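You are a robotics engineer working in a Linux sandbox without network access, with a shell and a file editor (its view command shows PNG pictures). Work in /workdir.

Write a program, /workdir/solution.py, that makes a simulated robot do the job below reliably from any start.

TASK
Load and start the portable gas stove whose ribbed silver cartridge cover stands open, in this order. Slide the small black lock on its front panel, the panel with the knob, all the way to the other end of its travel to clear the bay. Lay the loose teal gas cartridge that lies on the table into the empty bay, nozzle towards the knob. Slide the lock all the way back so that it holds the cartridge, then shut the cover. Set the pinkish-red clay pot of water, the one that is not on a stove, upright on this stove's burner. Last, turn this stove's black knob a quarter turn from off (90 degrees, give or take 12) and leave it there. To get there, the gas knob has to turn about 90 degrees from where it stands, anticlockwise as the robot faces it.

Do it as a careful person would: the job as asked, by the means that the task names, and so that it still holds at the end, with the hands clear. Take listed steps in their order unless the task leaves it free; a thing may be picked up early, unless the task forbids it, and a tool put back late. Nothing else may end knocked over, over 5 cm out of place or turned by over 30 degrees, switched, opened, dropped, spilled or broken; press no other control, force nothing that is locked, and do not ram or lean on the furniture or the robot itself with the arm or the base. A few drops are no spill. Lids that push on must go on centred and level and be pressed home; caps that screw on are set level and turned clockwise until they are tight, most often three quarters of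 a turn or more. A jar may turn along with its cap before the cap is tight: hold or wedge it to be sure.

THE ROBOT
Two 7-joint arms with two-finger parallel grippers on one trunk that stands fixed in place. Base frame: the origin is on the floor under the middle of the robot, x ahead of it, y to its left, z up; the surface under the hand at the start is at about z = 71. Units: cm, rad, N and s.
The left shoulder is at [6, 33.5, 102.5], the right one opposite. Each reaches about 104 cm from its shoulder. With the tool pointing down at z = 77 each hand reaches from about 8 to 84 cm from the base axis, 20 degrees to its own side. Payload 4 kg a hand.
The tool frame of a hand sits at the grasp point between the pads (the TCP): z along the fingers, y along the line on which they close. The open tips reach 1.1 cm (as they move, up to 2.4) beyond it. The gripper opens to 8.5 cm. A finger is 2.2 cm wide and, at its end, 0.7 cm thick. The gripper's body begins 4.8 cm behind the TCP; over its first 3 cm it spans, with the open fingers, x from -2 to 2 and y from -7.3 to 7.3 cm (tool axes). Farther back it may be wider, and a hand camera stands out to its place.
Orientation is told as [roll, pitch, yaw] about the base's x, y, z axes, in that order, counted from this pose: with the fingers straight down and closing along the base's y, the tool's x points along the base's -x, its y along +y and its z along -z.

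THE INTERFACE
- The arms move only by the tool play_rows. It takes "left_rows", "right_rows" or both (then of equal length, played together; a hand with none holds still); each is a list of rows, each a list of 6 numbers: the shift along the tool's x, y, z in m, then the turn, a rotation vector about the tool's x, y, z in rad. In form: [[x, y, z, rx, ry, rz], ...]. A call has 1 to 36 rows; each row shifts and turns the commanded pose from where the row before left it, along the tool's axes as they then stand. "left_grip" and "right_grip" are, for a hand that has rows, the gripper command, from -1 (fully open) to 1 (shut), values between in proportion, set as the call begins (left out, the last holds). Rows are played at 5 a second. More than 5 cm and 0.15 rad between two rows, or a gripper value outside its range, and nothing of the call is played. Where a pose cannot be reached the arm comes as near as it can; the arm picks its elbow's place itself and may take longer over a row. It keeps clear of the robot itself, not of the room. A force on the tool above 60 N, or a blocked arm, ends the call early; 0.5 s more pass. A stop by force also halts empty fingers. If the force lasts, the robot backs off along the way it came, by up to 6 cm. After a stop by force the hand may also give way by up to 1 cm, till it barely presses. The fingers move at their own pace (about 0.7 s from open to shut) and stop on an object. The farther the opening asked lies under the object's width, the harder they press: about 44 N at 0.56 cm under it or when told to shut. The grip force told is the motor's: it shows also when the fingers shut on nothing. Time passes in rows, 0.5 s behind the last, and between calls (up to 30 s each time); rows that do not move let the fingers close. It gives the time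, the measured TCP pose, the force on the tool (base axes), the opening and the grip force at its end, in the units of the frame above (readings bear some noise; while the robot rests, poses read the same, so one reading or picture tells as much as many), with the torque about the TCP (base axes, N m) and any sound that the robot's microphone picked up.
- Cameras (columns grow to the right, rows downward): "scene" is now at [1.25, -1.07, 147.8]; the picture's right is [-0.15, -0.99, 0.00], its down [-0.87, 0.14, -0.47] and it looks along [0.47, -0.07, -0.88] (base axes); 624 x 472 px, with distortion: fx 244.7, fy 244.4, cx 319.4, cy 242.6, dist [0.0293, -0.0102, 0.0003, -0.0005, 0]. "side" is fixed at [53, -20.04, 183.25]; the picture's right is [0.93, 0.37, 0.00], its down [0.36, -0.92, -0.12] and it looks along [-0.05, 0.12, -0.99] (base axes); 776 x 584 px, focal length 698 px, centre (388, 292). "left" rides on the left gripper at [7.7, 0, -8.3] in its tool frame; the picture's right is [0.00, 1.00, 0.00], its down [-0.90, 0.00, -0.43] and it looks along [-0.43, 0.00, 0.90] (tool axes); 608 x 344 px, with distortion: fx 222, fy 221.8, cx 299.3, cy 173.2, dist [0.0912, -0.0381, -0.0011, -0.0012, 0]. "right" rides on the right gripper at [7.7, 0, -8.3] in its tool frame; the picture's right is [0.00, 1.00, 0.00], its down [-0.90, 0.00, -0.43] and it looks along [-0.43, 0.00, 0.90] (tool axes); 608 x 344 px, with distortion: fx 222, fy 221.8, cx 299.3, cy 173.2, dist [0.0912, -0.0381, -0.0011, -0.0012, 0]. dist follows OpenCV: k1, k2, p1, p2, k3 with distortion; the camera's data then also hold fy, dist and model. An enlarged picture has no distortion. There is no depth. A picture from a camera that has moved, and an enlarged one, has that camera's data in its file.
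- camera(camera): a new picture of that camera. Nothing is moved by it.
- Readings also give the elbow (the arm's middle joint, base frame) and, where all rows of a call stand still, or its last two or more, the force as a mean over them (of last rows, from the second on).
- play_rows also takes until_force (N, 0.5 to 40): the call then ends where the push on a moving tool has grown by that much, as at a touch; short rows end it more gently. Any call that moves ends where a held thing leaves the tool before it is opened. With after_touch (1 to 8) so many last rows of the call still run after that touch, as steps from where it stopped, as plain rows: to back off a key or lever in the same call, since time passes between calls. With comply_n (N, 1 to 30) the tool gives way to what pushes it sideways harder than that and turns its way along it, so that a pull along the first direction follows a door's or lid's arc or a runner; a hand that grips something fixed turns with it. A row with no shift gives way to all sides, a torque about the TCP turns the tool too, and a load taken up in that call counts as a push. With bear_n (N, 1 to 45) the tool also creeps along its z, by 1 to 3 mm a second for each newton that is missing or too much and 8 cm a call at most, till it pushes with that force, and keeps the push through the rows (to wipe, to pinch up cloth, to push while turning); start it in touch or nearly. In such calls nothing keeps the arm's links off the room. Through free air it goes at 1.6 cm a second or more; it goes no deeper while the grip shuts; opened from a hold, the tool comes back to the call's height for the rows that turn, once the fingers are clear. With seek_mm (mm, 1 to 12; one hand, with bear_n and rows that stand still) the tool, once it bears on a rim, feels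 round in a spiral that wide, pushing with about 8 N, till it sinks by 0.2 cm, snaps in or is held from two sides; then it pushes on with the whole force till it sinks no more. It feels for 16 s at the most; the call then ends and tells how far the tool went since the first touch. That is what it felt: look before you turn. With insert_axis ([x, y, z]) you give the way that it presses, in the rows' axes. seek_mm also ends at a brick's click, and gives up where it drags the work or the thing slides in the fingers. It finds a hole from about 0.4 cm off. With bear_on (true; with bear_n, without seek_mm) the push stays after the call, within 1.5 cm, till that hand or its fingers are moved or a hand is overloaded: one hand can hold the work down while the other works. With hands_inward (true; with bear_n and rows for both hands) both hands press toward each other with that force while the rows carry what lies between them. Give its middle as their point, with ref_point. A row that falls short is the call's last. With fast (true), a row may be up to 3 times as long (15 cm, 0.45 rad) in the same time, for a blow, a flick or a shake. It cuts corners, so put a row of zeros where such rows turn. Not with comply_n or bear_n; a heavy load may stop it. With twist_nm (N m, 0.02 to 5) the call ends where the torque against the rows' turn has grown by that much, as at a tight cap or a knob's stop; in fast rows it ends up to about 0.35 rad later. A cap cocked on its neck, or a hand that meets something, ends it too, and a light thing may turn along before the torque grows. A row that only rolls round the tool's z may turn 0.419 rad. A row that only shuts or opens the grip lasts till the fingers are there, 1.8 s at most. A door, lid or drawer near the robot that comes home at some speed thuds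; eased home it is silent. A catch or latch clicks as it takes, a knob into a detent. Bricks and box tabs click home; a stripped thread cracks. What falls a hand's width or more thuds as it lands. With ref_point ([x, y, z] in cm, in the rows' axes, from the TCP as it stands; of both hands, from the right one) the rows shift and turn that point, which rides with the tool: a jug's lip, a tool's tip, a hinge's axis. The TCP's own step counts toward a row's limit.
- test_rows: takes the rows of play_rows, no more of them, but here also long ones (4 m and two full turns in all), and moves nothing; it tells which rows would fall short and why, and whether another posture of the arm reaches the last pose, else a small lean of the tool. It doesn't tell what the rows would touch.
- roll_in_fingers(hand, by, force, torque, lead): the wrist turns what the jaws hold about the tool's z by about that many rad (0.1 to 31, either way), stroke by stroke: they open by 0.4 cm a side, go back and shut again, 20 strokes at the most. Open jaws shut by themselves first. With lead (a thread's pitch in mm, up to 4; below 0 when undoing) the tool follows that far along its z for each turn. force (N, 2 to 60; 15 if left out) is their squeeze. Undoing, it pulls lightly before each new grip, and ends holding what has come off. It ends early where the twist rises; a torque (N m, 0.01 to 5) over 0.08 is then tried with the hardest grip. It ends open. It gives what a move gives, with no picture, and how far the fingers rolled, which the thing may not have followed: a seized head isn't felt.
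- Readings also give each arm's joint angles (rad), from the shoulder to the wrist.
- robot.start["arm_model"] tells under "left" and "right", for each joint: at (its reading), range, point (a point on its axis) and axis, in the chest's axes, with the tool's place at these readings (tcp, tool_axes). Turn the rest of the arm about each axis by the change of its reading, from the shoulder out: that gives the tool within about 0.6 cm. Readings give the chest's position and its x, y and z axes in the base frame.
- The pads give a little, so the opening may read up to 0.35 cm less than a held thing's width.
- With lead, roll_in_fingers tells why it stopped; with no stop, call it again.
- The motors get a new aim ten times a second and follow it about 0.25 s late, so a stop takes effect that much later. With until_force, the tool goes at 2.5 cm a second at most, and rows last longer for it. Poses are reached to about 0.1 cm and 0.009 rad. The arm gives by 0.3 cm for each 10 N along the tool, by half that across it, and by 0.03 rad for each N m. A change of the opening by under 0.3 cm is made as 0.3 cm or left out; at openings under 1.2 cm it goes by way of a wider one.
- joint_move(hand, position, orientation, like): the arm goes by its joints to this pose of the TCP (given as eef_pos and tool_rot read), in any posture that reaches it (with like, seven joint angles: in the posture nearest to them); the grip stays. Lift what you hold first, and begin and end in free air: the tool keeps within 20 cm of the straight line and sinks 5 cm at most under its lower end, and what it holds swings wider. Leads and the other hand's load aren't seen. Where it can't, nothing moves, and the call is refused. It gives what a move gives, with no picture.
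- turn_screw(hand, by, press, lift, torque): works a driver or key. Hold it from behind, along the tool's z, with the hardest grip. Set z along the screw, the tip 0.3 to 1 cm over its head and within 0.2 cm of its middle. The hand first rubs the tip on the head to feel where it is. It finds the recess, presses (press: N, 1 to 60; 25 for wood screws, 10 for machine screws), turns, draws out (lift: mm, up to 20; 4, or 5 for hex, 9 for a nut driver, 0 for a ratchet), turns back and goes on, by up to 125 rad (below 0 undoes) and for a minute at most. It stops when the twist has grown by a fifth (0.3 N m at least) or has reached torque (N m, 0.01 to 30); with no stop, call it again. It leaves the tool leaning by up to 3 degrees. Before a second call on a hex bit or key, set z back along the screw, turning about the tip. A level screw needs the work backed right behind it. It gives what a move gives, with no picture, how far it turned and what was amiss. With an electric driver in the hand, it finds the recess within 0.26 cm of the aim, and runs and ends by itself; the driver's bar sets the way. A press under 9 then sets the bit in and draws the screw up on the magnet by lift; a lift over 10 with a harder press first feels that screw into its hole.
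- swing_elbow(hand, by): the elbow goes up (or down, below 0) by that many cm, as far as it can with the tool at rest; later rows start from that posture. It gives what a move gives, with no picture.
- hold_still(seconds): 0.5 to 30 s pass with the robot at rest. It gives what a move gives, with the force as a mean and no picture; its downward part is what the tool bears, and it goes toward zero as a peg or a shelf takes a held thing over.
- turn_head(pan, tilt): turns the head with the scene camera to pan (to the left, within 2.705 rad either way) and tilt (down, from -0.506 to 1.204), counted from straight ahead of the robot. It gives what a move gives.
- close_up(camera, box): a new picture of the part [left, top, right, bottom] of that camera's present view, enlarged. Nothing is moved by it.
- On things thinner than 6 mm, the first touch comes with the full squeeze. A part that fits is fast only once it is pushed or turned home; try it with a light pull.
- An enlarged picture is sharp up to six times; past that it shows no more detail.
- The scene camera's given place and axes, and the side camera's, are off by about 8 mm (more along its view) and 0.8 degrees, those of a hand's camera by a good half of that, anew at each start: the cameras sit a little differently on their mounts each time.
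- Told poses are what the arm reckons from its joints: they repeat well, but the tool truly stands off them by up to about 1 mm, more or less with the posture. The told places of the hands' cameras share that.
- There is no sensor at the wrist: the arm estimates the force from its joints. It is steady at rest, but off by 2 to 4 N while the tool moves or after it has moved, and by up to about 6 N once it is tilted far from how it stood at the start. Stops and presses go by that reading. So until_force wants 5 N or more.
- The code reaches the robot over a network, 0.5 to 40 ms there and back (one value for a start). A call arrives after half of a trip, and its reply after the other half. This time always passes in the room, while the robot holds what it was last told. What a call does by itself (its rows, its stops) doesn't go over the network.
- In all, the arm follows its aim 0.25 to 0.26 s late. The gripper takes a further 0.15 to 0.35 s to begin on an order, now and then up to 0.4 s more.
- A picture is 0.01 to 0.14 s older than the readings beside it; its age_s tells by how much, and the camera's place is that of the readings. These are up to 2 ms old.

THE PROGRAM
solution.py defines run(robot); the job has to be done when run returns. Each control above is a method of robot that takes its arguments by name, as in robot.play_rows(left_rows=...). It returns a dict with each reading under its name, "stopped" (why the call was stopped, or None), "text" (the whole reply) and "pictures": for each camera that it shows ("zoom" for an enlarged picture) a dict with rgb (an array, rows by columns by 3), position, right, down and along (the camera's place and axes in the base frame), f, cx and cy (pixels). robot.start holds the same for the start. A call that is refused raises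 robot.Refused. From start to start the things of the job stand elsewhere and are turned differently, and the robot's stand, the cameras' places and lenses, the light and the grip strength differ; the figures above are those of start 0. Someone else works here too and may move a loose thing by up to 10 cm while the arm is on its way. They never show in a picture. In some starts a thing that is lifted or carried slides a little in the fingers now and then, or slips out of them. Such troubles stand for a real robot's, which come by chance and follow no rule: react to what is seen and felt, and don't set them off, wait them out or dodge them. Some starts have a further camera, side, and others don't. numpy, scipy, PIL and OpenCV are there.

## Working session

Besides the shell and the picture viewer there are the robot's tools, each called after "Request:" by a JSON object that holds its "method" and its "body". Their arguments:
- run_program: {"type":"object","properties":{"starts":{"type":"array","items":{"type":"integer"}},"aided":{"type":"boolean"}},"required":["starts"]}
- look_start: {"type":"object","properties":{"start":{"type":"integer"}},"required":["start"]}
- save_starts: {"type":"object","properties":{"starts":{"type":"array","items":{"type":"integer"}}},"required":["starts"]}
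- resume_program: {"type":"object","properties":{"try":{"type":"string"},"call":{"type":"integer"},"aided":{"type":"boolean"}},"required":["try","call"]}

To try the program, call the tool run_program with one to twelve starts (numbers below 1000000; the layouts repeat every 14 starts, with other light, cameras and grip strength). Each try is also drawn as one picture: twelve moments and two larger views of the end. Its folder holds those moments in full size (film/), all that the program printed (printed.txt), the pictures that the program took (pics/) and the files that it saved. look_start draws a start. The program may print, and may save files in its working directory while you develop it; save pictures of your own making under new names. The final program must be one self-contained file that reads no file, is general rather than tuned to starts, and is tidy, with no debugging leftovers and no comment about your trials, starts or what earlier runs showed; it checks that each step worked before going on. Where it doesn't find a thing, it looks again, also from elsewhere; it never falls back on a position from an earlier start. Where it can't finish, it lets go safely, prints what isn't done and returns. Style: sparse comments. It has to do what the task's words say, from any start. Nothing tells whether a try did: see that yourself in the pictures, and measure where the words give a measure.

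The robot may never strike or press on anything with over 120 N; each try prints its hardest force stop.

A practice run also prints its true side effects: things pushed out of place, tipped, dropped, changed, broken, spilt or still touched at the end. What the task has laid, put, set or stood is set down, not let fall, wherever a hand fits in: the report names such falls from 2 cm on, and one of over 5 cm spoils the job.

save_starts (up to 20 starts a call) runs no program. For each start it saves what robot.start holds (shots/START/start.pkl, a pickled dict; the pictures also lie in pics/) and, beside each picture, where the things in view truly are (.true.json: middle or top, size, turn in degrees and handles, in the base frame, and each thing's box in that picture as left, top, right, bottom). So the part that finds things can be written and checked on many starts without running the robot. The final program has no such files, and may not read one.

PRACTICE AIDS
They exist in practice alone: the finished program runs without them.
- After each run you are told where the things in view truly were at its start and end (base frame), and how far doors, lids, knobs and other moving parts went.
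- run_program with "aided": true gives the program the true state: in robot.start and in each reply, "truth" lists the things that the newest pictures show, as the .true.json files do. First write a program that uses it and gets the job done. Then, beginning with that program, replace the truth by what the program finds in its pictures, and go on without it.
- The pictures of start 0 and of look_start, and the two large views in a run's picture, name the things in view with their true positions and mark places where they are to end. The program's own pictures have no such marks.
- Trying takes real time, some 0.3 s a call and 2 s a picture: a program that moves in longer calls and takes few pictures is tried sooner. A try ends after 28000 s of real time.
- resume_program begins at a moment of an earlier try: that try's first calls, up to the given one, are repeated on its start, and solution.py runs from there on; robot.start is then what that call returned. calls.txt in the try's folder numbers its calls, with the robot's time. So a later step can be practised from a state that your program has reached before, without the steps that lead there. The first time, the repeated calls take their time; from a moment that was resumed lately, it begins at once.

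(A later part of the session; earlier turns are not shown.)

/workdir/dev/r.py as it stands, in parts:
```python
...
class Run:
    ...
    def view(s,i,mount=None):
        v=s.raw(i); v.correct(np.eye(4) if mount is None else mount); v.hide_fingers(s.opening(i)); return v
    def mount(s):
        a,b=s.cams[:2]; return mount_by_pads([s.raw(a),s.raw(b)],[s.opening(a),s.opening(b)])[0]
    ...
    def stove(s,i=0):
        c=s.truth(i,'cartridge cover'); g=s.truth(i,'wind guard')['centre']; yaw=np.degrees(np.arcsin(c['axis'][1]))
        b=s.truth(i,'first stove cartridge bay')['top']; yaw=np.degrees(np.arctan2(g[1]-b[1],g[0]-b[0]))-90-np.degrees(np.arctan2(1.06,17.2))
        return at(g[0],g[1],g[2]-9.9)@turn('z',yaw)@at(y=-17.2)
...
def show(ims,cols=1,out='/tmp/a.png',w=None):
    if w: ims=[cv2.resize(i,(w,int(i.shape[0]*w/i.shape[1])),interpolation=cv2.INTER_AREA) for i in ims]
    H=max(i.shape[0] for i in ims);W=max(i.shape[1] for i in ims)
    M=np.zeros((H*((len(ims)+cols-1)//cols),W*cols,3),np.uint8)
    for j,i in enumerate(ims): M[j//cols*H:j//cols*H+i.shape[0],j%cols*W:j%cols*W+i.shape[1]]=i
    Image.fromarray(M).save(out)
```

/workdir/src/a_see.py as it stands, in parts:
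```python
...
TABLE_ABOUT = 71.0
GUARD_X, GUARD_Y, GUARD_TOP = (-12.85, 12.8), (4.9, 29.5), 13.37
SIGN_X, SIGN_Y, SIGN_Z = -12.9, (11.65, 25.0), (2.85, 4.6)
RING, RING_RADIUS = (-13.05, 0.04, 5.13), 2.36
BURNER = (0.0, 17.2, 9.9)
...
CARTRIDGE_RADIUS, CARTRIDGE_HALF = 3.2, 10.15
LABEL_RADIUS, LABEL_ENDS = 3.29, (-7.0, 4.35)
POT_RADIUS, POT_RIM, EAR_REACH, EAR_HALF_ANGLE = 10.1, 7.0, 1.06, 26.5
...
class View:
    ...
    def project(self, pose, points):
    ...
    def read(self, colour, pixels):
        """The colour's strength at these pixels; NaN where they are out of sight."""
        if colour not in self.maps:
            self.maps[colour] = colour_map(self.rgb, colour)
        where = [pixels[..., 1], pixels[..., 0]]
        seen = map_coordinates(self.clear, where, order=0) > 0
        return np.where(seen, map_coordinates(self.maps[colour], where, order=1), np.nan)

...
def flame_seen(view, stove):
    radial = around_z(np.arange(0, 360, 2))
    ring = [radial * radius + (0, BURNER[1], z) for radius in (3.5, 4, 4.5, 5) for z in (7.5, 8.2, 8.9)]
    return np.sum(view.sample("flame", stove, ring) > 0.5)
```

```bash
cd /workdir; cat src/b_act.py
```

```text
# ---------------------------------------------------------------- the arm

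class Unfinished(Exception):
    pass


def back(pose, length):
    return pose @ at(z=-length)


def raised(pose, height):
    return at(z=max(0.0, height - pose[2, 3])) @ pose


def by_tips(pose, opening):
    """The TCP's pose that puts the fingertips at this one."""
    return back(pose, fingertip(opening))


def stretch(pose):
    """How far the wrist is from the right shoulder."""
    return norm(back(pose, 31)[:3, 3] - SHOULDER)


def row(start, end):
    step = inv(start) @ end
    return [*(step[:3, 3] / 100).tolist(), *Rotation.from_matrix(step[:3, :3]).as_rotvec().tolist()]


def eased(start, end, speed):
    """Poses from start to end, one a row, setting off and arriving gently."""
    change = np.array(row(start, end))
    change = np.r_[100 * change[:3], np.degrees(change[3:])]
    rows = max(norm(change[:3]) * 5 / speed, norm(change[3:]) / min(7.5, 1.5 + 0.4 * speed))
    count = int(np.clip(np.ceil(rows * np.pi / 2), 1, 34))
    return [start @ nudge(change * (1 - np.cos(np.pi * k / count)) / 2) for k in range(1, count + 1)]


class Arm:
    def __init__(self, robot, side):
        self.robot, self.side, self.reading = robot, side, robot.start

    @property
    def pose(self):
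        angles = np.degrees(self.reading[f"{self.side}_tool_rot"])
        return at(*self.reading[f"{self.side}_eef_pos"]) @ turn("xyz", angles) @ DOWN

    @property
    def opening(self):
        return self.reading[f"{self.side}_gripper_width"]

    def view(self):
        return View(self.robot.camera(camera=self.side)["pictures"][self.side], self.pose)

    def play(self, rows, opening=None, **options):
        if opening is not None:
            options[f"{self.side}_grip"] = float(np.clip(1 - 2 * opening / WIDE_OPEN, -1, 1))
        self.reading = self.robot.play_rows(**{f"{self.side}_rows": rows}, **options)

    def grip(self, opening):
        self.play([[0.0] * 6], opening)

    def move(self, *poses, speed=22.0, **options):
        """Goes through the poses at up to speed cm/s; tells whether it got to the last."""
        path = [self.pose]
        for pose in poses:
            path += eased(path[-1], pose, speed)
        rows = [row(a, b) for a, b in zip(path, path[1:])] + [[0.0] * 6]
        for first in range(0, len(rows), 36):
            self.play(rows[first:first + 36], **options)
            if self.reading["stopped"]:
                return False
        return distance(self.pose, poses[-1]) < 2 and angle_between(self.pose, poses[-1]) < 5

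    def reach(self, *poses, **options):
        if not self.move(*poses, **options):
            raise Unfinished(self.reading["stopped"] or "a pose is out of the arm's reach")

    def can_reach(self, *poses):
        rows = [row(a, b) for a, b in zip((self.pose, *poses), poses)]
        return "every row is in reach" in self.robot.test_rows(**{f"{self.side}_rows": rows})["text"]

    def swing(self, pose, **options):
        """Goes to a pose in free air, by the joints where the straight way fails."""
        if not self.can_reach(pose):
            angles = Rotation.from_matrix(pose[:3, :3] @ DOWN[:3, :3]).as_euler("xyz")
            self.reading = self.robot.joint_move(hand=self.side, position=pose[:3, 3].tolist(),
                                                 orientation=angles.tolist(), like=ELBOW_UP)
        self.reach(pose, **options)


# ---------------------------------------------------------------- the job

SHOULDER = np.array([6.0, -33.5, 102.5])
ELBOW_UP = [0.0, 0.8, -0.8, 1.3, 0.6, 1.2, 2.2]
LONGEST_STRETCH = 70.5
CLEAR_HEIGHT = 23.0
LEFT_ASIDE = at(35, 45, 112) @ DOWN
RIGHT_ASIDE = at(50, -36, 103) @ DOWN
GUARD_VIEW = at(-10, 15, 27) @ turn("x", 10) @ DOWN
OVERVIEW = at(-10, 3, 25) @ turn("x", 6) @ DOWN
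HIGH_FRONT_VIEW = at(-20, 8, 24) @ turn("y", -12) @ DOWN
FRONT_VIEW = at(-20.5, 5, 14) @ turn("y", -22) @ DOWN
CARTRIDGE_GRIP = at(-7.8, 0, 1.3) @ turn("x", 180)


def aimed(target, away, slant, yaw=0.0):
    """The tool's pose that shows the target from away cm off and slant degrees off the vertical."""
    camera = at(7.7, 0, -8.3) @ turn("y", -25.5)
    return at(*target) @ turn("z", yaw) @ turn("y", -slant) @ DOWN @ at(z=-away) @ inv(camera)


def viewpoint(target, away):
    """The steepest view of the target that the arm reaches."""
    yaw = min(heading(target - SHOULDER), 10)
    poses = [aimed(target, away, slant, yaw) for slant in range(15, 61, 5)]
    return next((pose for pose in poses if stretch(pose) < 68), poses[-1])


def pot_grips(pot):
    """Grips on the pot's wall that are clear of the ears and within reach, the easiest first."""
    grips = []
    for bearing in range(-200, -69, 10):
        off_ear = abs((bearing - heading(pot[:, 0]) + 90) % 180 - 90)
        wall = at(*pot[:3, 3]) @ turn("z", bearing) @ at(8.9, 0, 5.4) @ turn("z", 90)
        for lean in (14, 20, 26):
            for pitch in (-30, -15, 0, 15, 30, 40):
                grip = wall @ turn("x", lean) @ turn("y", -pitch) @ DOWN
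                cost = (abs(pitch) / 12 + lean / 5 + abs(bearing + 125) / 30
                        + max(0, 60 - off_ear) / 10 + max(0, stretch(grip) - 66) / 3)
                if off_ear > EAR_HALF_ANGLE + 14 and stretch(grip) < LONGEST_STRETCH:
                    grips.append((cost, bearing, grip))
    return [entry[1:] for entry in sorted(grips, key=lambda entry: entry[0])]


class Job:
    def __init__(self, robot):
        self.robot = robot
        self.arm = Arm(robot, "right")
        self.mount = np.eye(4)
        self.table = TABLE_ABOUT
        self.stove = self.rim = self.overview = None
        self.taken_from = None

    # ---- looking

    def look(self):
        view = self.arm.view()
        view.correct(self.mount)
        view.hide_fingers(self.arm.opening)
        return view

    def travel(self, pose, **options):
        """Takes the empty hand to a pose, over the top of the stove."""
        height = self.table + CLEAR_HEIGHT
        if self.arm.pose[2, 3] < height - 2:
            self.arm.move(raised(self.arm.pose, height))
        self.arm.swing(raised(pose, height), **options)
        if pose[2, 3] < height:
            self.arm.reach(pose)

    def look_from(self, pose):
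        self.travel(pose, opening=WIDE_OPEN)
        return self.look()

    def survey(self):
        """Views of the table: by the head, then with the hand out of its way, then by the hand."""
        def scene():
            return View(self.robot.camera(camera="scene")["pictures"]["scene"])

        yield scene()
        self.travel(RIGHT_ASIDE)
        for pan in (-0.5, 0.5, 0.0):
            self.robot.turn_head(pan=pan, tilt=0.95)
            yield scene()
        for y in (-30, 0, 20):
            yield self.look_from(aimed((62, y, self.table), 48, 35))

    def calibrate(self):
        for y in (0, 12, 24):
            self.arm.swing(at(y=y) @ RIGHT_ASIDE, opening=WIDE_OPEN)
            views, openings = [], []
            for opening in (WIDE_OPEN, 2.2):
                self.arm.grip(opening)
                views.append(self.arm.view())
                openings.append(self.arm.opening)
            self.mount, support = mount_by_pads(views, openings)
            if support > 0.7:
                return
        raise Unfinished("the hand camera does not show the fingers")

    def find_stove(self):
        for view in self.survey():
            guess = spot_stove(view, at(60, -15, self.table), 50, range(-45, 46, 3))
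            if guess is not None and self.measure_stove(guess):
                return
        raise Unfinished("the stove was not found")

    def measure_stove(self, rough):
        views = [self.look_from(rough @ pose) for pose in (GUARD_VIEW, HIGH_FRONT_VIEW)]
        eye = (inv(rough) @ views[0].pose)[:3, 3]
        for height in sorted(range(-8, 9), key=abs):
            guess = spot_stove(views[0], rough @ at(z=height), 12, range(-12, 13, 2), eye)
            if guess is None:
                continue
            guess, support = fit_pose([(view, stove_outline) for view in views], guess, [1, 1, 1, 0, 0, 2])
            if support > 0.5:
                break
        else:
            return False
        views.append(self.look_from(guess @ FRONT_VIEW))
        stove, twist, support = fit_stove_and_mount(views, guess)
        if support < 0.5:
            return False
        self.stove, self.table, self.mount = stove, stove[2, 3], twist @ self.mount
        self.overview = self.look_from(stove @ OVERVIEW)
        self.rim, _ = fit_pose([(self.overview, stove_outline)], stove, [1, 1, 0, 0, 0, 2])
        return True

    def inspect(self):
        """Looks at the stove from above, and measures it anew if it has moved."""
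        self.overview = self.look_from(self.stove @ OVERVIEW)
        rim, support = fit_pose([(self.overview, stove_outline)], self.rim, [1, 1, 0, 0, 0, 2])
        if support < 0.4 or distance(rim, self.rim) > 0.3 or angle_between(rim, self.rim) > 1:
            if not self.measure_stove(self.stove):
                self.find_stove()

    def prepare(self):
        Arm(self.robot, "left").move(LEFT_ASIDE)
        self.robot.turn_head(pan=0.0, tilt=0.95)
        self.calibrate()
        self.find_stove()

    # ---- the lock

    def slide_lock(self, goal):
        opening, way = 2.7, np.sign(goal - (LOCK_HOLDING + LOCK_CLEAR) / 2)

        def astride(y):
            return by_tips(self.stove @ at(-14.4, y, 5.2) @ turn("y", -38) @ DOWN, opening)

        for attempt in range(4):
            place = lock_place(self.overview, self.stove)
            if place is not None:
                self.travel(back(astride(place), 4.5), opening=opening)
                if self.arm.move(astride(place), speed=5, until_force=8):
                    self.arm.move(astride(goal + way * (0.95 + 0.15 * attempt)), speed=5, until_force=14)
                    self.arm.move(self.arm.pose @ at(y=-0.6 * way), speed=5)
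                self.arm.move(back(self.arm.pose, 4.5), speed=12)
            self.inspect()
            place = lock_place(self.overview, self.stove)
            if place is not None and way * (goal - place) < 0.3:
                return
        raise Unfinished("the lock did not reach the end of its travel")

    # ---- the cartridge

    def see_cartridge(self, view, guess):
        """The cartridge's pose where this view shows it lying near the guess, or None."""
        pose, support = fit_pose([(view, label_outline)], guess, [1, 1, 0.1, 0, 0, 4],
                                 reaches=(12, 6, 3, 3))
        return pose if support > 0.5 else None

    def find_cartridge(self):
        height = self.table + CARTRIDGE_RADIUS
        for view in self.survey():
            guess = spot_cartridge(view, (60, -15, height), 50)
            if guess is None:
                continue
            view = self.look_from(viewpoint(guess[:3, 3] + (3, 0, 0), 31))
            guess = spot_cartridge(view, guess[:3, 3], 18)
            pose = None if guess is None else self.see_cartridge(view, guess)
            if pose is not None:
                return pose
        raise Unfinished("the cartridge was not found")

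    def still_there(self, cartridge):
        pose = self.see_cartridge(self.look(), cartridge)
        return pose if pose is not None and distance(pose, cartridge) < 0.7 else None

    def cartridge_in_hand(self):
        """The held cartridge's pose in the tool frame, or None."""
        if not 5.8 < self.arm.opening < 6.8:
            return None
        view = self.look()
        pose, support = fit_pose([(view, label_outline)], view.tool @ inv(CARTRIDGE_GRIP),
                                 [1, 0.1, 0.7, 0, 6, 1], reaches=(30, 15, 6, 4))
        return inv(view.tool) @ pose if support > 0.4 else None

    def take_cartridge(self):
        cartridge = self.find_cartridge()
        self.travel(back(cartridge @ CARTRIDGE_GRIP, 10), opening=WIDE_OPEN)
        cartridge = self.still_there(cartridge)
        if cartridge is None:
            return False
        grip = cartridge @ CARTRIDGE_GRIP
        if not self.arm.move(grip, speed=8, until_force=10) or self.still_there(cartridge) is None:
            self.arm.move(back(self.arm.pose, 10))
            return False
        self.arm.grip(0)
        self.taken_from = grip, WIDE_OPEN
        self.arm.reach(back(grip, 3), speed=8)
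        return True

    def put_back(self):
        """Sets what the hand holds down where it was taken, and lets go."""
        (grip, opening), self.taken_from = self.taken_from, None
        if self.arm.opening > 0.2:
            if distance(self.arm.pose, grip) > 5:
                height = self.table + CLEAR_HEIGHT
                self.arm.move(raised(self.arm.pose, height), speed=12)
                self.arm.move(raised(grip, height), speed=12)
                self.arm.move(at(z=4) @ grip, speed=12)
            self.arm.move(at(z=-0.3) @ grip, speed=4, until_force=9)
        self.arm.grip(opening)
        self.arm.move(back(self.arm.pose, 8), speed=12)

    def lay_cartridge(self):
        """Nose first, with the hand leaning away from the wind guard and above the bay's walls."""
        laid = (self.stove @ at(-9.1, -0.3, 4.2) @ turn("y", -12) @ turn("x", 20)
                @ turn("z", 180) @ at(-CARTRIDGE_HALF))
        upward = self.stove[:3, :3] @ (0, -0.2, 1)
        held = inv(CARTRIDGE_GRIP)
        self.arm.reach(raised(self.arm.pose, self.table + CLEAR_HEIGHT), speed=15)
        for height in (15, 8):
            self.arm.reach(at(*height * upward) @ laid @ inv(held), speed=15)
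            held = self.cartridge_in_hand()
            if held is None:
                return False
        goal = laid @ inv(held)
        self.arm.reach(at(*6 * upward) @ goal, speed=8)
        self.arm.move(goal, speed=4, until_force=7)
        if distance(self.arm.pose, goal) > 1.2:
            self.arm.move(at(*10 * upward) @ goal, speed=8)
            return False
        self.arm.grip(6.9)
        self.taken_from = None
        self.arm.move(at(*3 * upward) @ self.arm.pose, speed=4, until_force=10)
        self.arm.reach(at(*12 * upward) @ goal, speed=12)
        return True

    def cartridge_seated(self):
        seat = self.stove @ at(*BAY_MIDDLE) @ turn("z", 180)
        pose, support = fit_pose([(self.overview, label_outline)], seat, [1, 0.5, 0, 0, 0, 2])
        return support > 0.4 and distance(pose, seat) < 1.0 and angle_between(pose, seat) < 5

    def load_cartridge(self):
        for _ in range(6):
            if not self.take_cartridge():
                continue
            if self.cartridge_in_hand() is None or not self.lay_cartridge():
                self.put_back()
            self.inspect()
            if self.cartridge_seated():
                return
        raise Unfinished("the cartridge does not lie in the bay")

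    # ---- the cover

    def shut_cover(self):
        def pushing(angle, gap):
            point = moved(cover_frame(self.stove, angle), (HINGE[0], 0.83, COVER_TOP + gap))
            lean = turn("x", 25 + 0.15 * angle)
            return by_tips(self.stove @ at(*moved(inv(self.stove), point)) @ lean @ DOWN, 0)

        for attempt in range(3):
            self.travel(pushing(100, 2.5), opening=0)
            self.arm.move(*[pushing(angle, 0.5) for angle in range(100, 9, -10)], speed=7, until_force=12)
            self.arm.move(pushing(-4 - 2 * attempt, 0.5), speed=3, until_force=6)
            self.inspect()
            angle = cover_angle(self.overview, self.stove)
            if angle is not None and angle < 8:
                return
        raise Unfinished("the cover is not shut")

    # ---- the pot

    def see_pot(self, view, near, span):
        guess = spot_pot(view, near, span)
        if guess is None:
            return None
        fits = [fit_pose([(view, pot_outline)], guess @ turn("z", yaw), [1.5, 1.5, 0.05, 0, 0, 15],
                         reaches=(12, 6, 3)) for yaw in range(0, 180, 20)]
        pose, support = max(fits, key=lambda entry: entry[1])
        return pose if support > 0.55 else None

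    def view_pot(self, foot):
        return self.see_pot(self.look_from(viewpoint(foot + (4, 0, POT_RIM), 35)), foot, 16)

    def find_pot(self):
        for view in self.survey():
            guess = spot_pot(view, (60, -10, self.table), 48)
            pose = None if guess is None else self.view_pot(guess[:3, 3])
            if pose is not None:
                return pose
        raise Unfinished("the pot was not found")

    def pot_still_there(self, pot):
        pose, support = fit_pose([(self.look(), pot_outline)], pot, [1, 1, 0.05, 0, 0, 2],
                                 reaches=(16, 8, 4))
        return support > 0.4 and distance(pose, pot) < 1.2

    def carry_pot(self, pot):
        height = max(self.table + GUARD_TOP + 3, pot[2, 3] + 1)
        for bearing, grip in pot_grips(pot)[:8]:
            held = inv(at(*pot[:3, 3]) @ turn("z", bearing)) @ grip
            goal = at(*moved(self.stove, BURNER)) @ turn("z", np.clip(bearing, -150, -110)) @ held
            lifted = at(-3, 0, height - pot[2, 3]) @ grip
            over = at(z=height - self.table - BURNER[2]) @ goal
            if self.arm.can_reach(back(grip, 8), grip, lifted, over, goal, back(goal, 8)):
                break
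        else:
            raise Unfinished("the pot is out of reach")
        self.arm.reach(back(grip, 8), opening=4)
        if not self.pot_still_there(pot):
            return
        if not self.arm.move(grip, speed=6, until_force=8) or not self.pot_still_there(pot):
            self.arm.move(back(self.arm.pose, 8), speed=12)
            return
        self.arm.grip(0)
        self.taken_from = grip, 4
        for pose, speed in ((at(z=2) @ grip, 3), (lifted, 10), (over, 14), (at(z=2) @ goal, 6)):
            self.arm.reach(pose, speed=speed)
            if not 0.25 < self.arm.opening < 1.5:
                return self.put_back()
        self.arm.move(at(z=-0.3) @ goal, speed=2, until_force=11)
        self.arm.grip(4)
        self.taken_from = None
        self.arm.reach(back(self.arm.pose, 8), speed=10)

    def set_pot(self):
        burner = moved(self.stove, BURNER)
        for _ in range(6):
            self.carry_pot(self.find_pot())
            self.inspect()
            pot = self.view_pot(burner)
            if pot is not None and norm(pot[:3, 3] - burner) < 1.5:
                return
        raise Unfinished("the pot does not stand on the burner")

    # ---- the knob

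    def read_knob(self):
        view = self.look_from(self.stove @ at(y=-3) @ FRONT_VIEW)
        stove, support = fit_pose([(view, stove_outline)], self.stove, [0.1, 0.3, 0.1, 0, 0, 0.3])
        if support > 0.6:
            self.stove = stove
        return knob_angle(view, self.stove)

    def holding_knob(self, angle):
        fin = knob_frame(self.stove, angle - 90) @ at(-15.4) @ turn("y", -15) @ DOWN
        return by_tips(fin @ at(z=1.3), KNOB_LENGTH)

    def push_knob(self, start):
        """The hand cannot follow the whole turn; a fingertip first tips the fin nearly level."""
        def pushing(angle, gap=0.6):
            point = moved(inv(self.stove) @ knob_frame(self.stove, angle), (-15.6, -gap, 1.7))
            return by_tips(self.stove @ at(*point) @ turn("yx", [-15, 5]) @ DOWN @ at(y=-0.65), 0)

        self.travel(back(pushing(start, 1.5), 5), opening=0)
        if self.arm.move(pushing(start, 1.5), speed=6, until_force=8):
            self.arm.move(*[pushing(angle) for angle in np.linspace(start, 81, 9)], speed=4)
        self.arm.move(at(z=2) @ self.arm.pose, back(self.holding_knob(77), 4), speed=10)

    def twist_knob(self, angle):
        """Holds the fin by its ends, turns it through the igniter and back to a quarter turn."""
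        if self.arm.move(self.holding_knob(angle), speed=6, until_force=10):
            self.arm.grip(0)
            if abs(self.arm.opening - KNOB_LENGTH) < 0.5:
                self.arm.move(self.holding_knob(96), self.holding_knob(90), speed=5)
            self.arm.grip(5.8)
        self.arm.move(back(self.arm.pose, 6), speed=8)

    def light(self):
        angle = self.read_knob()
        for _ in range(4):
            if angle is not None:
                if angle < 62:
                    self.push_knob(max(angle, 0))
                else:
                    self.travel(back(self.holding_knob(angle), 4))
                self.arm.grip(5.8)
                angle = knob_angle(self.look(), self.stove)
                if angle is not None and angle >= 62:
                    self.twist_knob(angle)
            angle = self.read_knob()
            if angle is not None and abs(angle - 90) < 6 and self.burning():
                return
        raise Unfinished("the stove is not lit with its knob at a quarter turn")

    def burning(self):
        flame = moved(self.stove, (-3, BURNER[1], 8.5))
        for slant in (48, 42):
            view = self.look_from(aimed(flame, 33, slant, heading(self.stove[:, 0])))
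            if flame_seen(view, self.stove) > 10:
                return True
        return False

    def stand_clear(self):
        if self.taken_from is not None:
            self.put_back()
        self.arm.move(raised(self.arm.pose, self.table + CLEAR_HEIGHT))
        self.arm.move(RIGHT_ASIDE, opening=WIDE_OPEN)


def run(robot):
    job = Job(robot)
    steps = [("find the stove", job.prepare),
             ("slide the lock clear", lambda: job.slide_lock(LOCK_CLEAR)),
             ("lay the cartridge in the bay", job.load_cartridge),
             ("slide the lock back", lambda: job.slide_lock(LOCK_HOLDING)),
             ("shut the cover", job.shut_cover),
             ("set the pot on the burner", job.set_pot),
             ("turn the knob", job.light)]
    try:
        while steps:
            steps[0][1]()
            steps.pop(0)
        print("Done.")
    except (Unfinished, robot.Refused) as trouble:
        print(f"Stopped: {trouble}. Not done: {', '.join(name for name, _ in steps)}.")
    job.stand_clear()
```

```bash
cd /workdir; cat src/z_dev.py; cat lg; cat exp.sh; cat dev/r.py; cat dev/tq.py; ls; ls runs 2>/dev/null
```

```text
# ======== development harness
import pickle as _pk, sys as _sys, functools as _ft, os as _os
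_LOG=[]; _T=[0]; _N=[0]; _TR={}
def _say(*a): _LOG.append('%5.1f #%d '%(_T[0],_N[0])+' '.join(str(x) for x in a))
def _f(x):
    if isinstance(x,np.ndarray) and x.shape==(4,4):
        return '[%.2f %.2f %.2f | %.1f %.1f %.1f]'%(*x[:3,3],*Rotation.from_matrix(x[:3,:3]).as_euler('xyz',degrees=True))
    if isinstance(x,np.ndarray): return str(np.round(x,2).tolist())
    if isinstance(x,(tuple,list)): return '('+' '.join(_f(y) for y in x)+')'
    if isinstance(x,(float,np.floating)): return '%.2f'%x
    return str(x)
_D=[0]
def _wrap(f,name,quiet=False):
    @_ft.wraps(f)
    def g(*a,**k):
        if quiet: _D[0]+=1
        try: r=f(*a,**k)
        finally:
            if quiet: _D[0]-=1
        if _D[0]==0: _say(name,_f(r))
        return r
    return g
for _n in ('fit_pose','search'): globals()[_n]=_wrap(globals()[_n],_n)
for _n in ('mount_by_pads','fit_stove_and_mount','lock_place','cover_angle','knob_angle','flame_seen'): globals()[_n]=_wrap(globals()[_n],_n,True)
for _n in ('see_pot',): setattr(Job,_n,_wrap(getattr(Job,_n),_n,True))
for _n in [n for n in vars(Job) if not n.startswith('_') and n not in('look','travel','look_from','survey','see_pot','holding_knob','see_cartridge','still_there')]: setattr(Job,_n,_wrap(getattr(Job,_n),'== '+_n))
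class _Rec:
    def __init__(s,r): s._r=r; s.start=s._strip(r.start); s.Refused=r.Refused; s.calls=[('start',{},r.start)]
    def _strip(s,d): return {k:v for k,v in d.items() if k!='truth'}
    def __getattr__(s,n):
        def g(**k):
            _N[0]+=1
            try: d=getattr(s._r,n)(**k)
            except s.Refused as e:
                s.calls.append((n,k,{'refused':str(e)})); _say('REFUSED',n,e); raise
            s.calls.append((n,k,d)); _T[0]=d.get('clock',_T[0])
            if n=='play_rows' and 'right_rows' in k:
                x=[l for l in d['text'].split('\n') if 'heard' in l or 'out of reach' in l]
                _say('  rows',len(k['right_rows']),{a:b for a,b in k.items() if a!='right_rows'} or '',d['right_eef_pos'],'F',d['right_contact_force'],'w',d['right_gripper_width'],'q',np.round(d['right_joint angles'],1).tolist(),(d['stopped'] or '')[:90],*x)
            elif n=='test_rows':
                if 'short' in d['text']: _say('  TEST',d['text'][:250])
            elif n=='camera':
                t=d.get('truth') or []
                _say('  camera',k['camera'],*['%s=%s'%(o['name'].split()[-1],o['now'] if 'now' in o else (o.get('centre'),o.get('yaw'),o.get('tilt'))) for o in t if o['name'] in('cartridge lock','gas cartridge','cartridge cover','clay pot','gas knob','wind guard') and _TR.get(o['name'])!=(_TR.update({o['name']:(v:=(o.get('now'),o.get('centre'),o.get('yaw')))}) or v)])
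            elif n!='play_rows': _say('  '+n,k)
            return s._strip(d)
        return g
_run=run
def run(robot):
    rec=_Rec(robot)
    try: _run(rec)
    finally:
        open('log.txt','w').write('\n'.join(_LOG)+'\n'); _pk.dump(rec.calls,open('calls.pkl','wb'))
#!/bin/sh
# lg run from-pattern [count]
cat runs/$1*/log.txt | sed "s/'until_force'/uf/; s/'right_grip': \(-\?[0-9.]\{3,4\}\)[0-9]*/g \1/; s/stopped in row \([0-9]*\) (right hand): the/STOP \1/; s/force on the tool changed by.*/touch/" | sed -n "/${2:-.}/,\$p" | if [ -z "$Q" ]; then sed 's/ q \[[^]]*\]//'; else cat; fi | grep -v "${X:-^$}" | head -${3:-400} | cut -c1-${W:-190}
# exp.sh file : experiment on top of the sources; file defines main(job, arm, robot)
cd /workdir; cat src/a_see.py src/b_act.py > solution.py
cat >> solution.py <<'P'
def run(robot):
    job=Job(robot); main(job,job.arm,robot)
def tell(arm,tag=''):
    d=arm.reading; print(tag,d['clock'],d['right_eef_pos'],d['right_tool_rot'],'F',d['right_contact_force'],'M',d['right_moment'],'w',d['right_gripper_width'],d['right_joint angles'],(d['stopped'] or '')[:60])
P
cat $1 src/z_dev.py >> solution.py
import pickle,glob,sys,json,time,importlib.util,numpy as np,cv2
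from numpy.linalg import inv,norm
from PIL import Image
from scipy.spatial.transform import Rotation as Rot
exec(open('/workdir/src/a_see.py').read()); exec(open('/workdir/src/b_act.py').read())
np.set_printoptions(precision=2,suppress=True,linewidth=170)
def vec(M): return np.r_[M[:3,3],Rot.from_matrix(M[:3,:3]).as_euler('xyz',degrees=True)]
class Run:
    def __init__(s,tag):
        s.dir=sorted(glob.glob(f'/workdir/runs/{tag}*'))[0]; s.calls=pickle.load(open(s.dir+'/calls.pkl','rb'))
        s.cams=[i for i,(n,k,d) in enumerate(s.calls) if n=='camera' and k['camera']=='right']
    def reading(s,i):
        while 'right_tool_rot' not in s.calls[i][2]: i-=1
        return s.calls[i][2]
    def tool(s,i):
        r=s.reading(i); return at(*r['right_eef_pos'])@turn('xyz',np.degrees(r['right_tool_rot']))@DOWN
    def opening(s,i): return s.reading(i)['right_gripper_width']
    def raw(s,i):
        p=s.calls[i][2]['pictures']; return View(list(p.values())[0],s.tool(i))
    def view(s,i,mount=None):
        v=s.raw(i); v.correct(np.eye(4) if mount is None else mount); v.hide_fingers(s.opening(i)); return v
    def mount(s):
        a,b=s.cams[:2]; return mount_by_pads([s.raw(a),s.raw(b)],[s.opening(a),s.opening(b)])[0]
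    def truth(s,i,name):
        for j in list(range(i,-1,-1))+list(range(i,len(s.calls))):
            for o in s.calls[j][2].get('truth') or []:
                if o['name']==name: return o
    def stove(s,i=0):
        c=s.truth(i,'cartridge cover'); g=s.truth(i,'wind guard')['centre']; yaw=np.degrees(np.arcsin(c['axis'][1]))
        b=s.truth(i,'first stove cartridge bay')['top']; yaw=np.degrees(np.arctan2(g[1]-b[1],g[0]-b[0]))-90-np.degrees(np.arctan2(1.06,17.2))
        return at(g[0],g[1],g[2]-9.9)@turn('z',yaw)@at(y=-17.2)
def draw(v,pose=None,outline=None,k=2,im=None):
    if im is None:
        im=cv2.resize(v.rgb,None,fx=k,fy=k,interpolation=cv2.INTER_CUBIC); im=(255*(im/255)**.7).astype(np.uint8)
        c=cv2.resize(v.clear,None,fx=k,fy=k); im[cv2.Canny(c*255,10,20)>0]=(255,0,255)
    if pose is None: return im
    for e in outline((inv(pose)@v.pose)[:3,3]):
        q,n,f,seen=snap(v,pose,e,3); p=v.project(pose,e.points)
        for a,b,ff,ss in zip(p,q,f,seen):
            if ss: cv2.circle(im,tuple(np.int32(((a+.5)*k-.5)*16)),20,(0,255,0) if ff and norm(a-b)<1.5 else (255,255,0) if ff else (255,0,0),-1,cv2.LINE_AA,4)
    return im
def show(ims,cols=1,out='/tmp/a.png',w=None):
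    if w: ims=[cv2.resize(i,(w,int(i.shape[0]*w/i.shape[1])),interpolation=cv2.INTER_AREA) for i in ims]
    H=max(i.shape[0] for i in ims);W=max(i.shape[1] for i in ims)
    M=np.zeros((H*((len(ims)+cols-1)//cols),W*cols,3),np.uint8)
    for j,i in enumerate(ims): M[j//cols*H:j//cols*H+i.shape[0],j%cols*W:j%cols*W+i.shape[1]]=i
    Image.fromarray(M).save(out)
exec(open('/workdir/dev/r.py').read())
src=open('/workdir/dev/kin.py').read().split('\n',1)[1]; exec(src)
K=Kin(pickle.load(open('/workdir/shots/0/start.pkl','rb')),'right')
def tau(q,load=0,off=(0,0,0),hand=1.0):
    p,R,P,A=K.fk(np.array(q)); S,E,W=P[1],P[3],P[5]; z=R[:,2]
    ms=[(1.1636,S+(E-S)*.236),(1.1636,S+(E-S)*.78),(0.93,E+(W-E)*.21),(0.678,E+(W-E)*.85),(0.678,W+z*4.5),(0.5,W+z*9),(hand,W+z*21),(load,p+off)]
    return [sum(m*9.81*np.cross((c-P[j])/100,[0,0,-1])@A[j] for m,c in ms[k:]) for j,k in((1,0),(2,1),(3,2),(4,3),(5,4))]
build.sh
dev
exp.sh
lg
pics
runs
shots
solution.py
src
start0
002_start0
003_start0
004_start0
005_start0
006_start0
007_start0
008_start0
009_start0
010_start0
011_start0
012_start0
013_start0
014_start0
014_start1
014_start2
014_start4
015_start1
015_start3
015_start4
015_start5
016_start4
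017_start5
018_start3
```

```bash
cd /workdir; python - <<'E'
import re
s=open('src/a_see.py').read()
s=s.replace('GUARD_X, GUARD_Y, GUARD_TOP = (-12.85, 12.8), (4.9, 29.5), 13.37','GUARD_X, GUARD_Y, GUARD_TOP = (-13.0, 13.0), (4.86, 29.67), 13.28')
s=s.replace('SIGN_X, SIGN_Y, SIGN_Z = -12.9, (11.65, 25.0), (2.85, 4.6)','SIGN_X, SIGN_Y, SIGN_Z = -12.78, (11.66, 25.1), (2.85, 4.48)')
s=s.replace('RING, RING_RADIUS = (-13.05, 0.04, 5.13), 2.36','RING, RING_RADIUS = (-13.12, 0.02, 5.13), 2.34')
s=s.replace('LABEL_RADIUS, LABEL_ENDS = 3.29, (-7.0, 4.35)','LABEL_RADIUS, LABEL_ENDS = 3.3, (-6.91, 4.35)')
open('src/a_see.py','w').write(s)
E
./lg 015_start1 . 70; echo ....; ./lg 015_start1 'twist_knob' 40; ls runs/015_start1 runs/015_start1/pics | head -80
```

```text
  3.6 #2   turn_head {'pan': 0.0, 'tilt': 0.95}
  5.9 #4   rows 9 {g -1.0} [50.0, -35.99, 102.96] F [0.7, -0.7, -1.1] w 8.51 
  6.6 #5   rows 1 {g -1.0} [50.0, -36.0, 102.97] F [0.7, -0.6, -1.0] w 8.51 
  6.6 #6   camera right lock=4.2 cartridge=([47.8, -12.0, 74.2], -90.0, 90) cover=100.0 pot=([84.1, -15.3, 74.5], 48.0, 0) knob=0.0 guard=([43.7, 26.2, 80.9], -86.0, 0)
  8.2 #7   rows 1 {g 0.48} [50.0, -36.0, 102.97] F [0.6, -0.7, -1.2] w 2.17 
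  8.2 #8   camera right
  8.2 #8 mount_by_pads ([-0.30 -0.01 0.12 | -0.0 0.0 0.0] 1.00)
  8.2 #8 == calibrate None
  8.2 #9   camera scene
  8.2 #9 search (0.69 [45.03 10.73 71.00 | 0.0 0.0 3.0])
 14.5 #11   rows 24 {g -1.0} [34.35, 25.17, 97.76] F [1.6, -0.1, -0.7] w 8.51 
 14.5 #12   camera right
 16.3 #14   rows 6 {g -1.0} [24.69, 17.66, 95.05] F [0.7, -1.4, -1.3] w 8.51 
 16.3 #15   camera right
 16.3 #15 search (0.65 [44.14 8.68 71.00 | 0.0 0.0 3.0])
 16.3 #15 fit_pose ([44.86 8.91 71.08 | 0.0 0.0 4.3] 0.74)
 17.7 #17   rows 4 {g -1.0} [23.97, 12.43, 94.01] F [0.7, -1.1, -0.7] w 8.51 
 19.2 #18   rows 5  [24.12, 12.35, 85.05] F [0.4, -2.3, -1.2] w 8.51 
 19.2 #19   camera right
 19.2 #19 fit_stove_and_mount ([44.87 8.96 71.04 | 0.0 0.0 4.4] [0.00 0.00 0.00 | -0.1 0.1 -0.1] 0.74)
 20.9 #20   rows 5  [24.06, 12.35, 94.11] F [0.4, -1.9, -2.3] w 8.51 
 22.7 #22   rows 6 {g -1.0} [34.71, 11.23, 96.03] F [-1.2, -1.5, -0.8] w 8.51 
 22.7 #23   camera right
 22.7 #23 fit_pose ([44.78 8.66 71.04 | 0.0 0.0 4.1] 1.00)
 22.7 #23 == measure_stove True
 22.7 #23 == find_stove None
 22.7 #23 == prepare None
 22.7 #23 lock_place 5.40
 25.2 #25   rows 10 {g 0.36} [25.83, 12.81, 94.0] F [0.8, -1.1, -1.2] w 2.62 
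 27.0 #26   rows 6  [25.9, 12.95, 81.7] F [0.3, -1.1, -1.4] w 2.62 
 29.7 #27   rows 8 {uf: 8} [28.57, 13.2, 78.19] F [0.6, -0.8, -0.2] w 2.62 
 32.8 #28   rows 10 {uf: 14} [28.25, 18.06, 78.15] F [-0.1, -8.2, 0.6] w 2.74 
 33.7 #29   rows 2  [28.24, 17.67, 78.15] F [-0.8, -1.8, -0.5] w 2.62 
 35.0 #30   rows 4  [25.48, 17.42, 81.7] F [0.6, -1.4, -2.0] w 2.62 
 36.7 #31   rows 6  [25.41, 17.43, 94.03] F [-1.0, 0.3, -1.5] w 2.62 
 39.2 #33   rows 10 {g -1.0} [34.72, 11.21, 96.09] F [-0.6, -1.4, -0.8] w 8.51 
 39.2 #34   camera right lock=-0.0 cover=100.0
 39.2 #34 fit_pose ([44.77 8.69 71.04 | 0.0 0.0 4.0] 1.00)
 39.2 #34 == inspect None
 39.2 #34 lock_place 9.60
 39.2 #34 == slide_lock None
 39.2 #35   camera scene
 39.2 #35 search (0.64 [52.00 -11.00 74.24 | 0.0 0.0 0.0])
 42.5 #37   rows 11 {g -1.0} [50.44, -11.34, 94.66] F [-0.6, -0.5, 0.1] w 8.51 
 42.5 #38   camera right
 42.5 #38 search (0.64 [51.35 -12.20 74.24 | 0.0 0.0 0.0])
 42.5 #38 fit_pose ([47.73 -12.10 74.14 | 0.0 0.0 179.8] 1.00)
 42.5 #38 == find_cartridge [47.73 -12.10 74.14 | 0.0 0.0 179.8]
 44.1 #40   rows 5 {g -1.0} [55.52, -12.11, 94.03] F [-1.3, 0.0, -1.5] w 8.51 
 45.6 #41   rows 5  [55.5, -12.08, 85.4] F [0.7, 0.1, -0.5] w 8.51 
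 45.6 #42   camera right
 45.6 #42 fit_pose ([47.68 -12.01 74.22 | 0.0 0.0 179.8] 0.99)
 49.7 #43   rows 11 {uf: 10} [55.62, -12.0, 78.55] F [-0.4, -0.5, -0.5] w 8.51 STOP 8 touch
 51.2 #44   rows 5  [55.52, -12.06, 88.49] F [-0.1, -1.6, -0.5] w 8.51 
 51.2 #44 == take_cartridge False
 51.2 #45   camera scene cartridge=([55.1, -16.8, 74.3], -150.0, 90)
 51.2 #45 search (0.64 [55.30 -17.25 74.24 | 0.0 0.0 120.0])
 52.9 #46   rows 3  [55.49, -12.05, 94.09] F [-0.6, -1.3, -1.2] w 8.51 
 54.4 #48   rows 5 {g -1.0} [56.33, -17.63, 94.54] F [0.3, -0.9, -0.8] w 8.51 
 54.4 #49   camera right
 54.4 #49 search (0.74 [55.10 -16.91 74.24 | 0.0 0.0 120.0])
 54.4 #49 fit_pose ([54.92 -16.88 74.10 | 0.0 0.0 119.6] 1.00)
 54.4 #49 == find_cartridge [54.92 -16.88 74.10 | 0.0 0.0 119.6]
 58.2 #51   rows 16 {g -1.0} [58.82, -23.65, 94.0] F [0.4, -0.2, 0.0] w 8.51 
 59.7 #52   rows 5  [58.77, -23.59, 85.46] F [-1.2, -0.2, -0.4] w 8.51 
 59.7 #53   camera right
 59.7 #53 fit_pose ([54.99 -16.79 74.05 | 0.0 0.0 119.8] 0.88)
 64.7 #54   rows 11 {uf: 10} [58.77, -23.54, 75.29] F [1.2, -0.5, -1.6] w 8.51 
 64.7 #55   camera right
 64.7 #55 fit_pose ([55.00 -16.85 74.22 | 0.0 0.0 120.3] 0.94)
....
194.9 #133 == twist_knob None
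196.6 #134   rows 6  [27.68, 7.49, 94.05] F [0.4, -0.4, -2.0] w 5.85 
197.7 #136   rows 3 {g -1.0} [24.38, 9.34, 94.0] F [0.8, -2.2, -1.4] w 8.51 
199.2 #137   rows 5  [24.28, 9.26, 84.92] F [0.5, -1.2, -1.8] w 8.51 
199.2 #138   camera right knob=89.1 guard=([43.7, 26.2, 80.9], -85.0, 0)
199.2 #138 fit_pose ([45.02 8.90 70.92 | 0.0 0.0 4.4] 1.00)
199.2 #138 knob_angle 91.38
199.2 #138 == read_knob 91.38
200.8 #139   rows 5  [24.35, 9.31, 94.09] F [1.5, -0.5, -1.1] w 8.51 
202.7 #141   rows 7 {g -1.0} [26.52, 24.71, 96.71] F [0.5, -1.8, -1.7] w 8.51 
202.7 #142   camera right
202.7 #142 flame_seen 6
203.9 #144   rows 3 {g -1.0} [28.36, 24.8, 98.23] F [-0.1, -1.7, -1.3] w 8.51 
203.9 #145   camera right
203.9 #145 flame_seen 0
203.9 #145 == burning False
206.0 #147   rows 8  [28.46, 7.75, 94.03] F [0.1, -1.2, -1.5] w 8.51 
207.7 #148   rows 6  [28.39, 7.72, 80.81] F [-0.8, -0.4, -0.9] w 8.51 
208.8 #149   rows 1 {g -0.36} [28.39, 7.72, 80.81] F [-0.7, -0.4, -1.1] w 5.85 
208.8 #150   camera right
208.8 #150 knob_angle 89.34
211.4 #151   rows 7 {uf: 10} [29.38, 7.64, 76.92] F [0.1, 0.0, -0.6] w 5.85 
213.2 #152   rows 1 {g 1.0} [29.39, 7.78, 77.03] F [-0.1, 1.8, 0.3] w 4.6 
215.3 #153   rows 8  [29.39, 7.78, 77.04] F [0.2, 3.5, -0.8] w 4.6 
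217.0 #154   rows 1 {g -0.36} [29.38, 7.78, 77.03] F [-0.3, -0.9, -1.6] w 5.85 
218.9 #155   rows 7  [27.88, 7.51, 82.69] F [-0.3, -0.6, -3.2] w 5.85 
218.9 #155 == twist_knob None
220.6 #156   rows 6  [27.91, 7.43, 94.02] F [-1.1, -1.4, -1.5] w 5.85 
221.8 #158   rows 3 {g -1.0} [24.47, 9.36, 94.08] F [-0.5, -1.7, -2.0] w 8.51 
223.3 #159   rows 5  [24.36, 9.35, 84.91] F [0.4, -1.7, -0.4] w 8.51 
223.3 #160   camera right lock=4.2 knob=90.3
223.3 #160 fit_pose ([45.05 8.92 70.90 | 0.0 0.0 4.5] 1.00)
223.3 #160 knob_angle 91.41
223.3 #160 == read_knob 91.41
224.9 #161   rows 5  [24.43, 9.32, 94.05] F [-1.0, -1.0, -2.8] w 8.51 
226.8 #163   rows 7 {g -1.0} [26.5, 24.73, 96.68] F [-0.1, -0.9, -1.3] w 8.51 
226.8 #164   camera right
226.8 #164 flame_seen 9
227.9 #166   rows 3 {g -1.0} [28.43, 24.85, 98.2] F [0.8, -1.8, -1.6] w 8.51 
227.9 #167   camera right
runs/015_start1:
calls.pkl
calls.txt
film
film.png
log.txt
pics
printed.txt
solution.py

runs/015_start1/pics:
000_left.json
000_left.png
000_right.json
000_right.png
000_scene.json
000_scene.png
000_side.json
000_side.png
007_right.json
007_right.png
009_right.json
009_right.png
010_scene.json
010_scene.png
014_right.json
014_right.png
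017_right.json
017_right.png
021_right.json
021_right.png
026_right.json
026_right.png
040_right.json
040_right.png
041_scene.json
041_scene.png
044_right.json
044_right.png
049_right.json
049_right.png
053_scene.json
053_scene.png
057_right.json
057_right.png
062_right.json
062_right.png
065_right.json
065_right.png
068_right.json
068_right.png
072_right.json
072_right.png
075_right.json
075_right.png
086_right.json
086_right.png
100_right.json
100_right.png
110_right.json
110_right.png
111_scene.json
111_scene.png
114_right.json
114_right.png
118_right.json
118_right.png
120_right.json
120_right.png
134_right.json
134_right.png
137_right.json
137_right.png
142_right.json
142_right.png
152_right.json
152_right.png
163_right.json
163_right.png
168_right.json
```

```bash
cd /workdir; cat > /tmp/v.py <<'E'
exec(open('/workdir/dev/r.py').read())
ims=[]
for tag,idx in (('015_start1',[142,145]),('014_start0',None),('015_start3',None)):
    R=Run(tag); m=R.mount()
    for i in (idx or R.cams[-1:]):
        v=R.view(i,m); st=R.stove(i)
        im=v.rgb.copy(); print(tag,i,flame_seen(v,st))
        c=v.project(st,[(-3,17.2,8.5)])[0].astype(int)
        ims.append(cv2.resize(im[c[1]-70:c[1]+70,c[0]-110:c[0]+110],None,fx=3,fy=3,interpolation=cv2.INTER_CUBIC))
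show(ims,2)
E
python /tmp/v.py
```

```text
015_start1 142 6
015_start1 145 0
014_start0 128 137
015_start3 151 105
```

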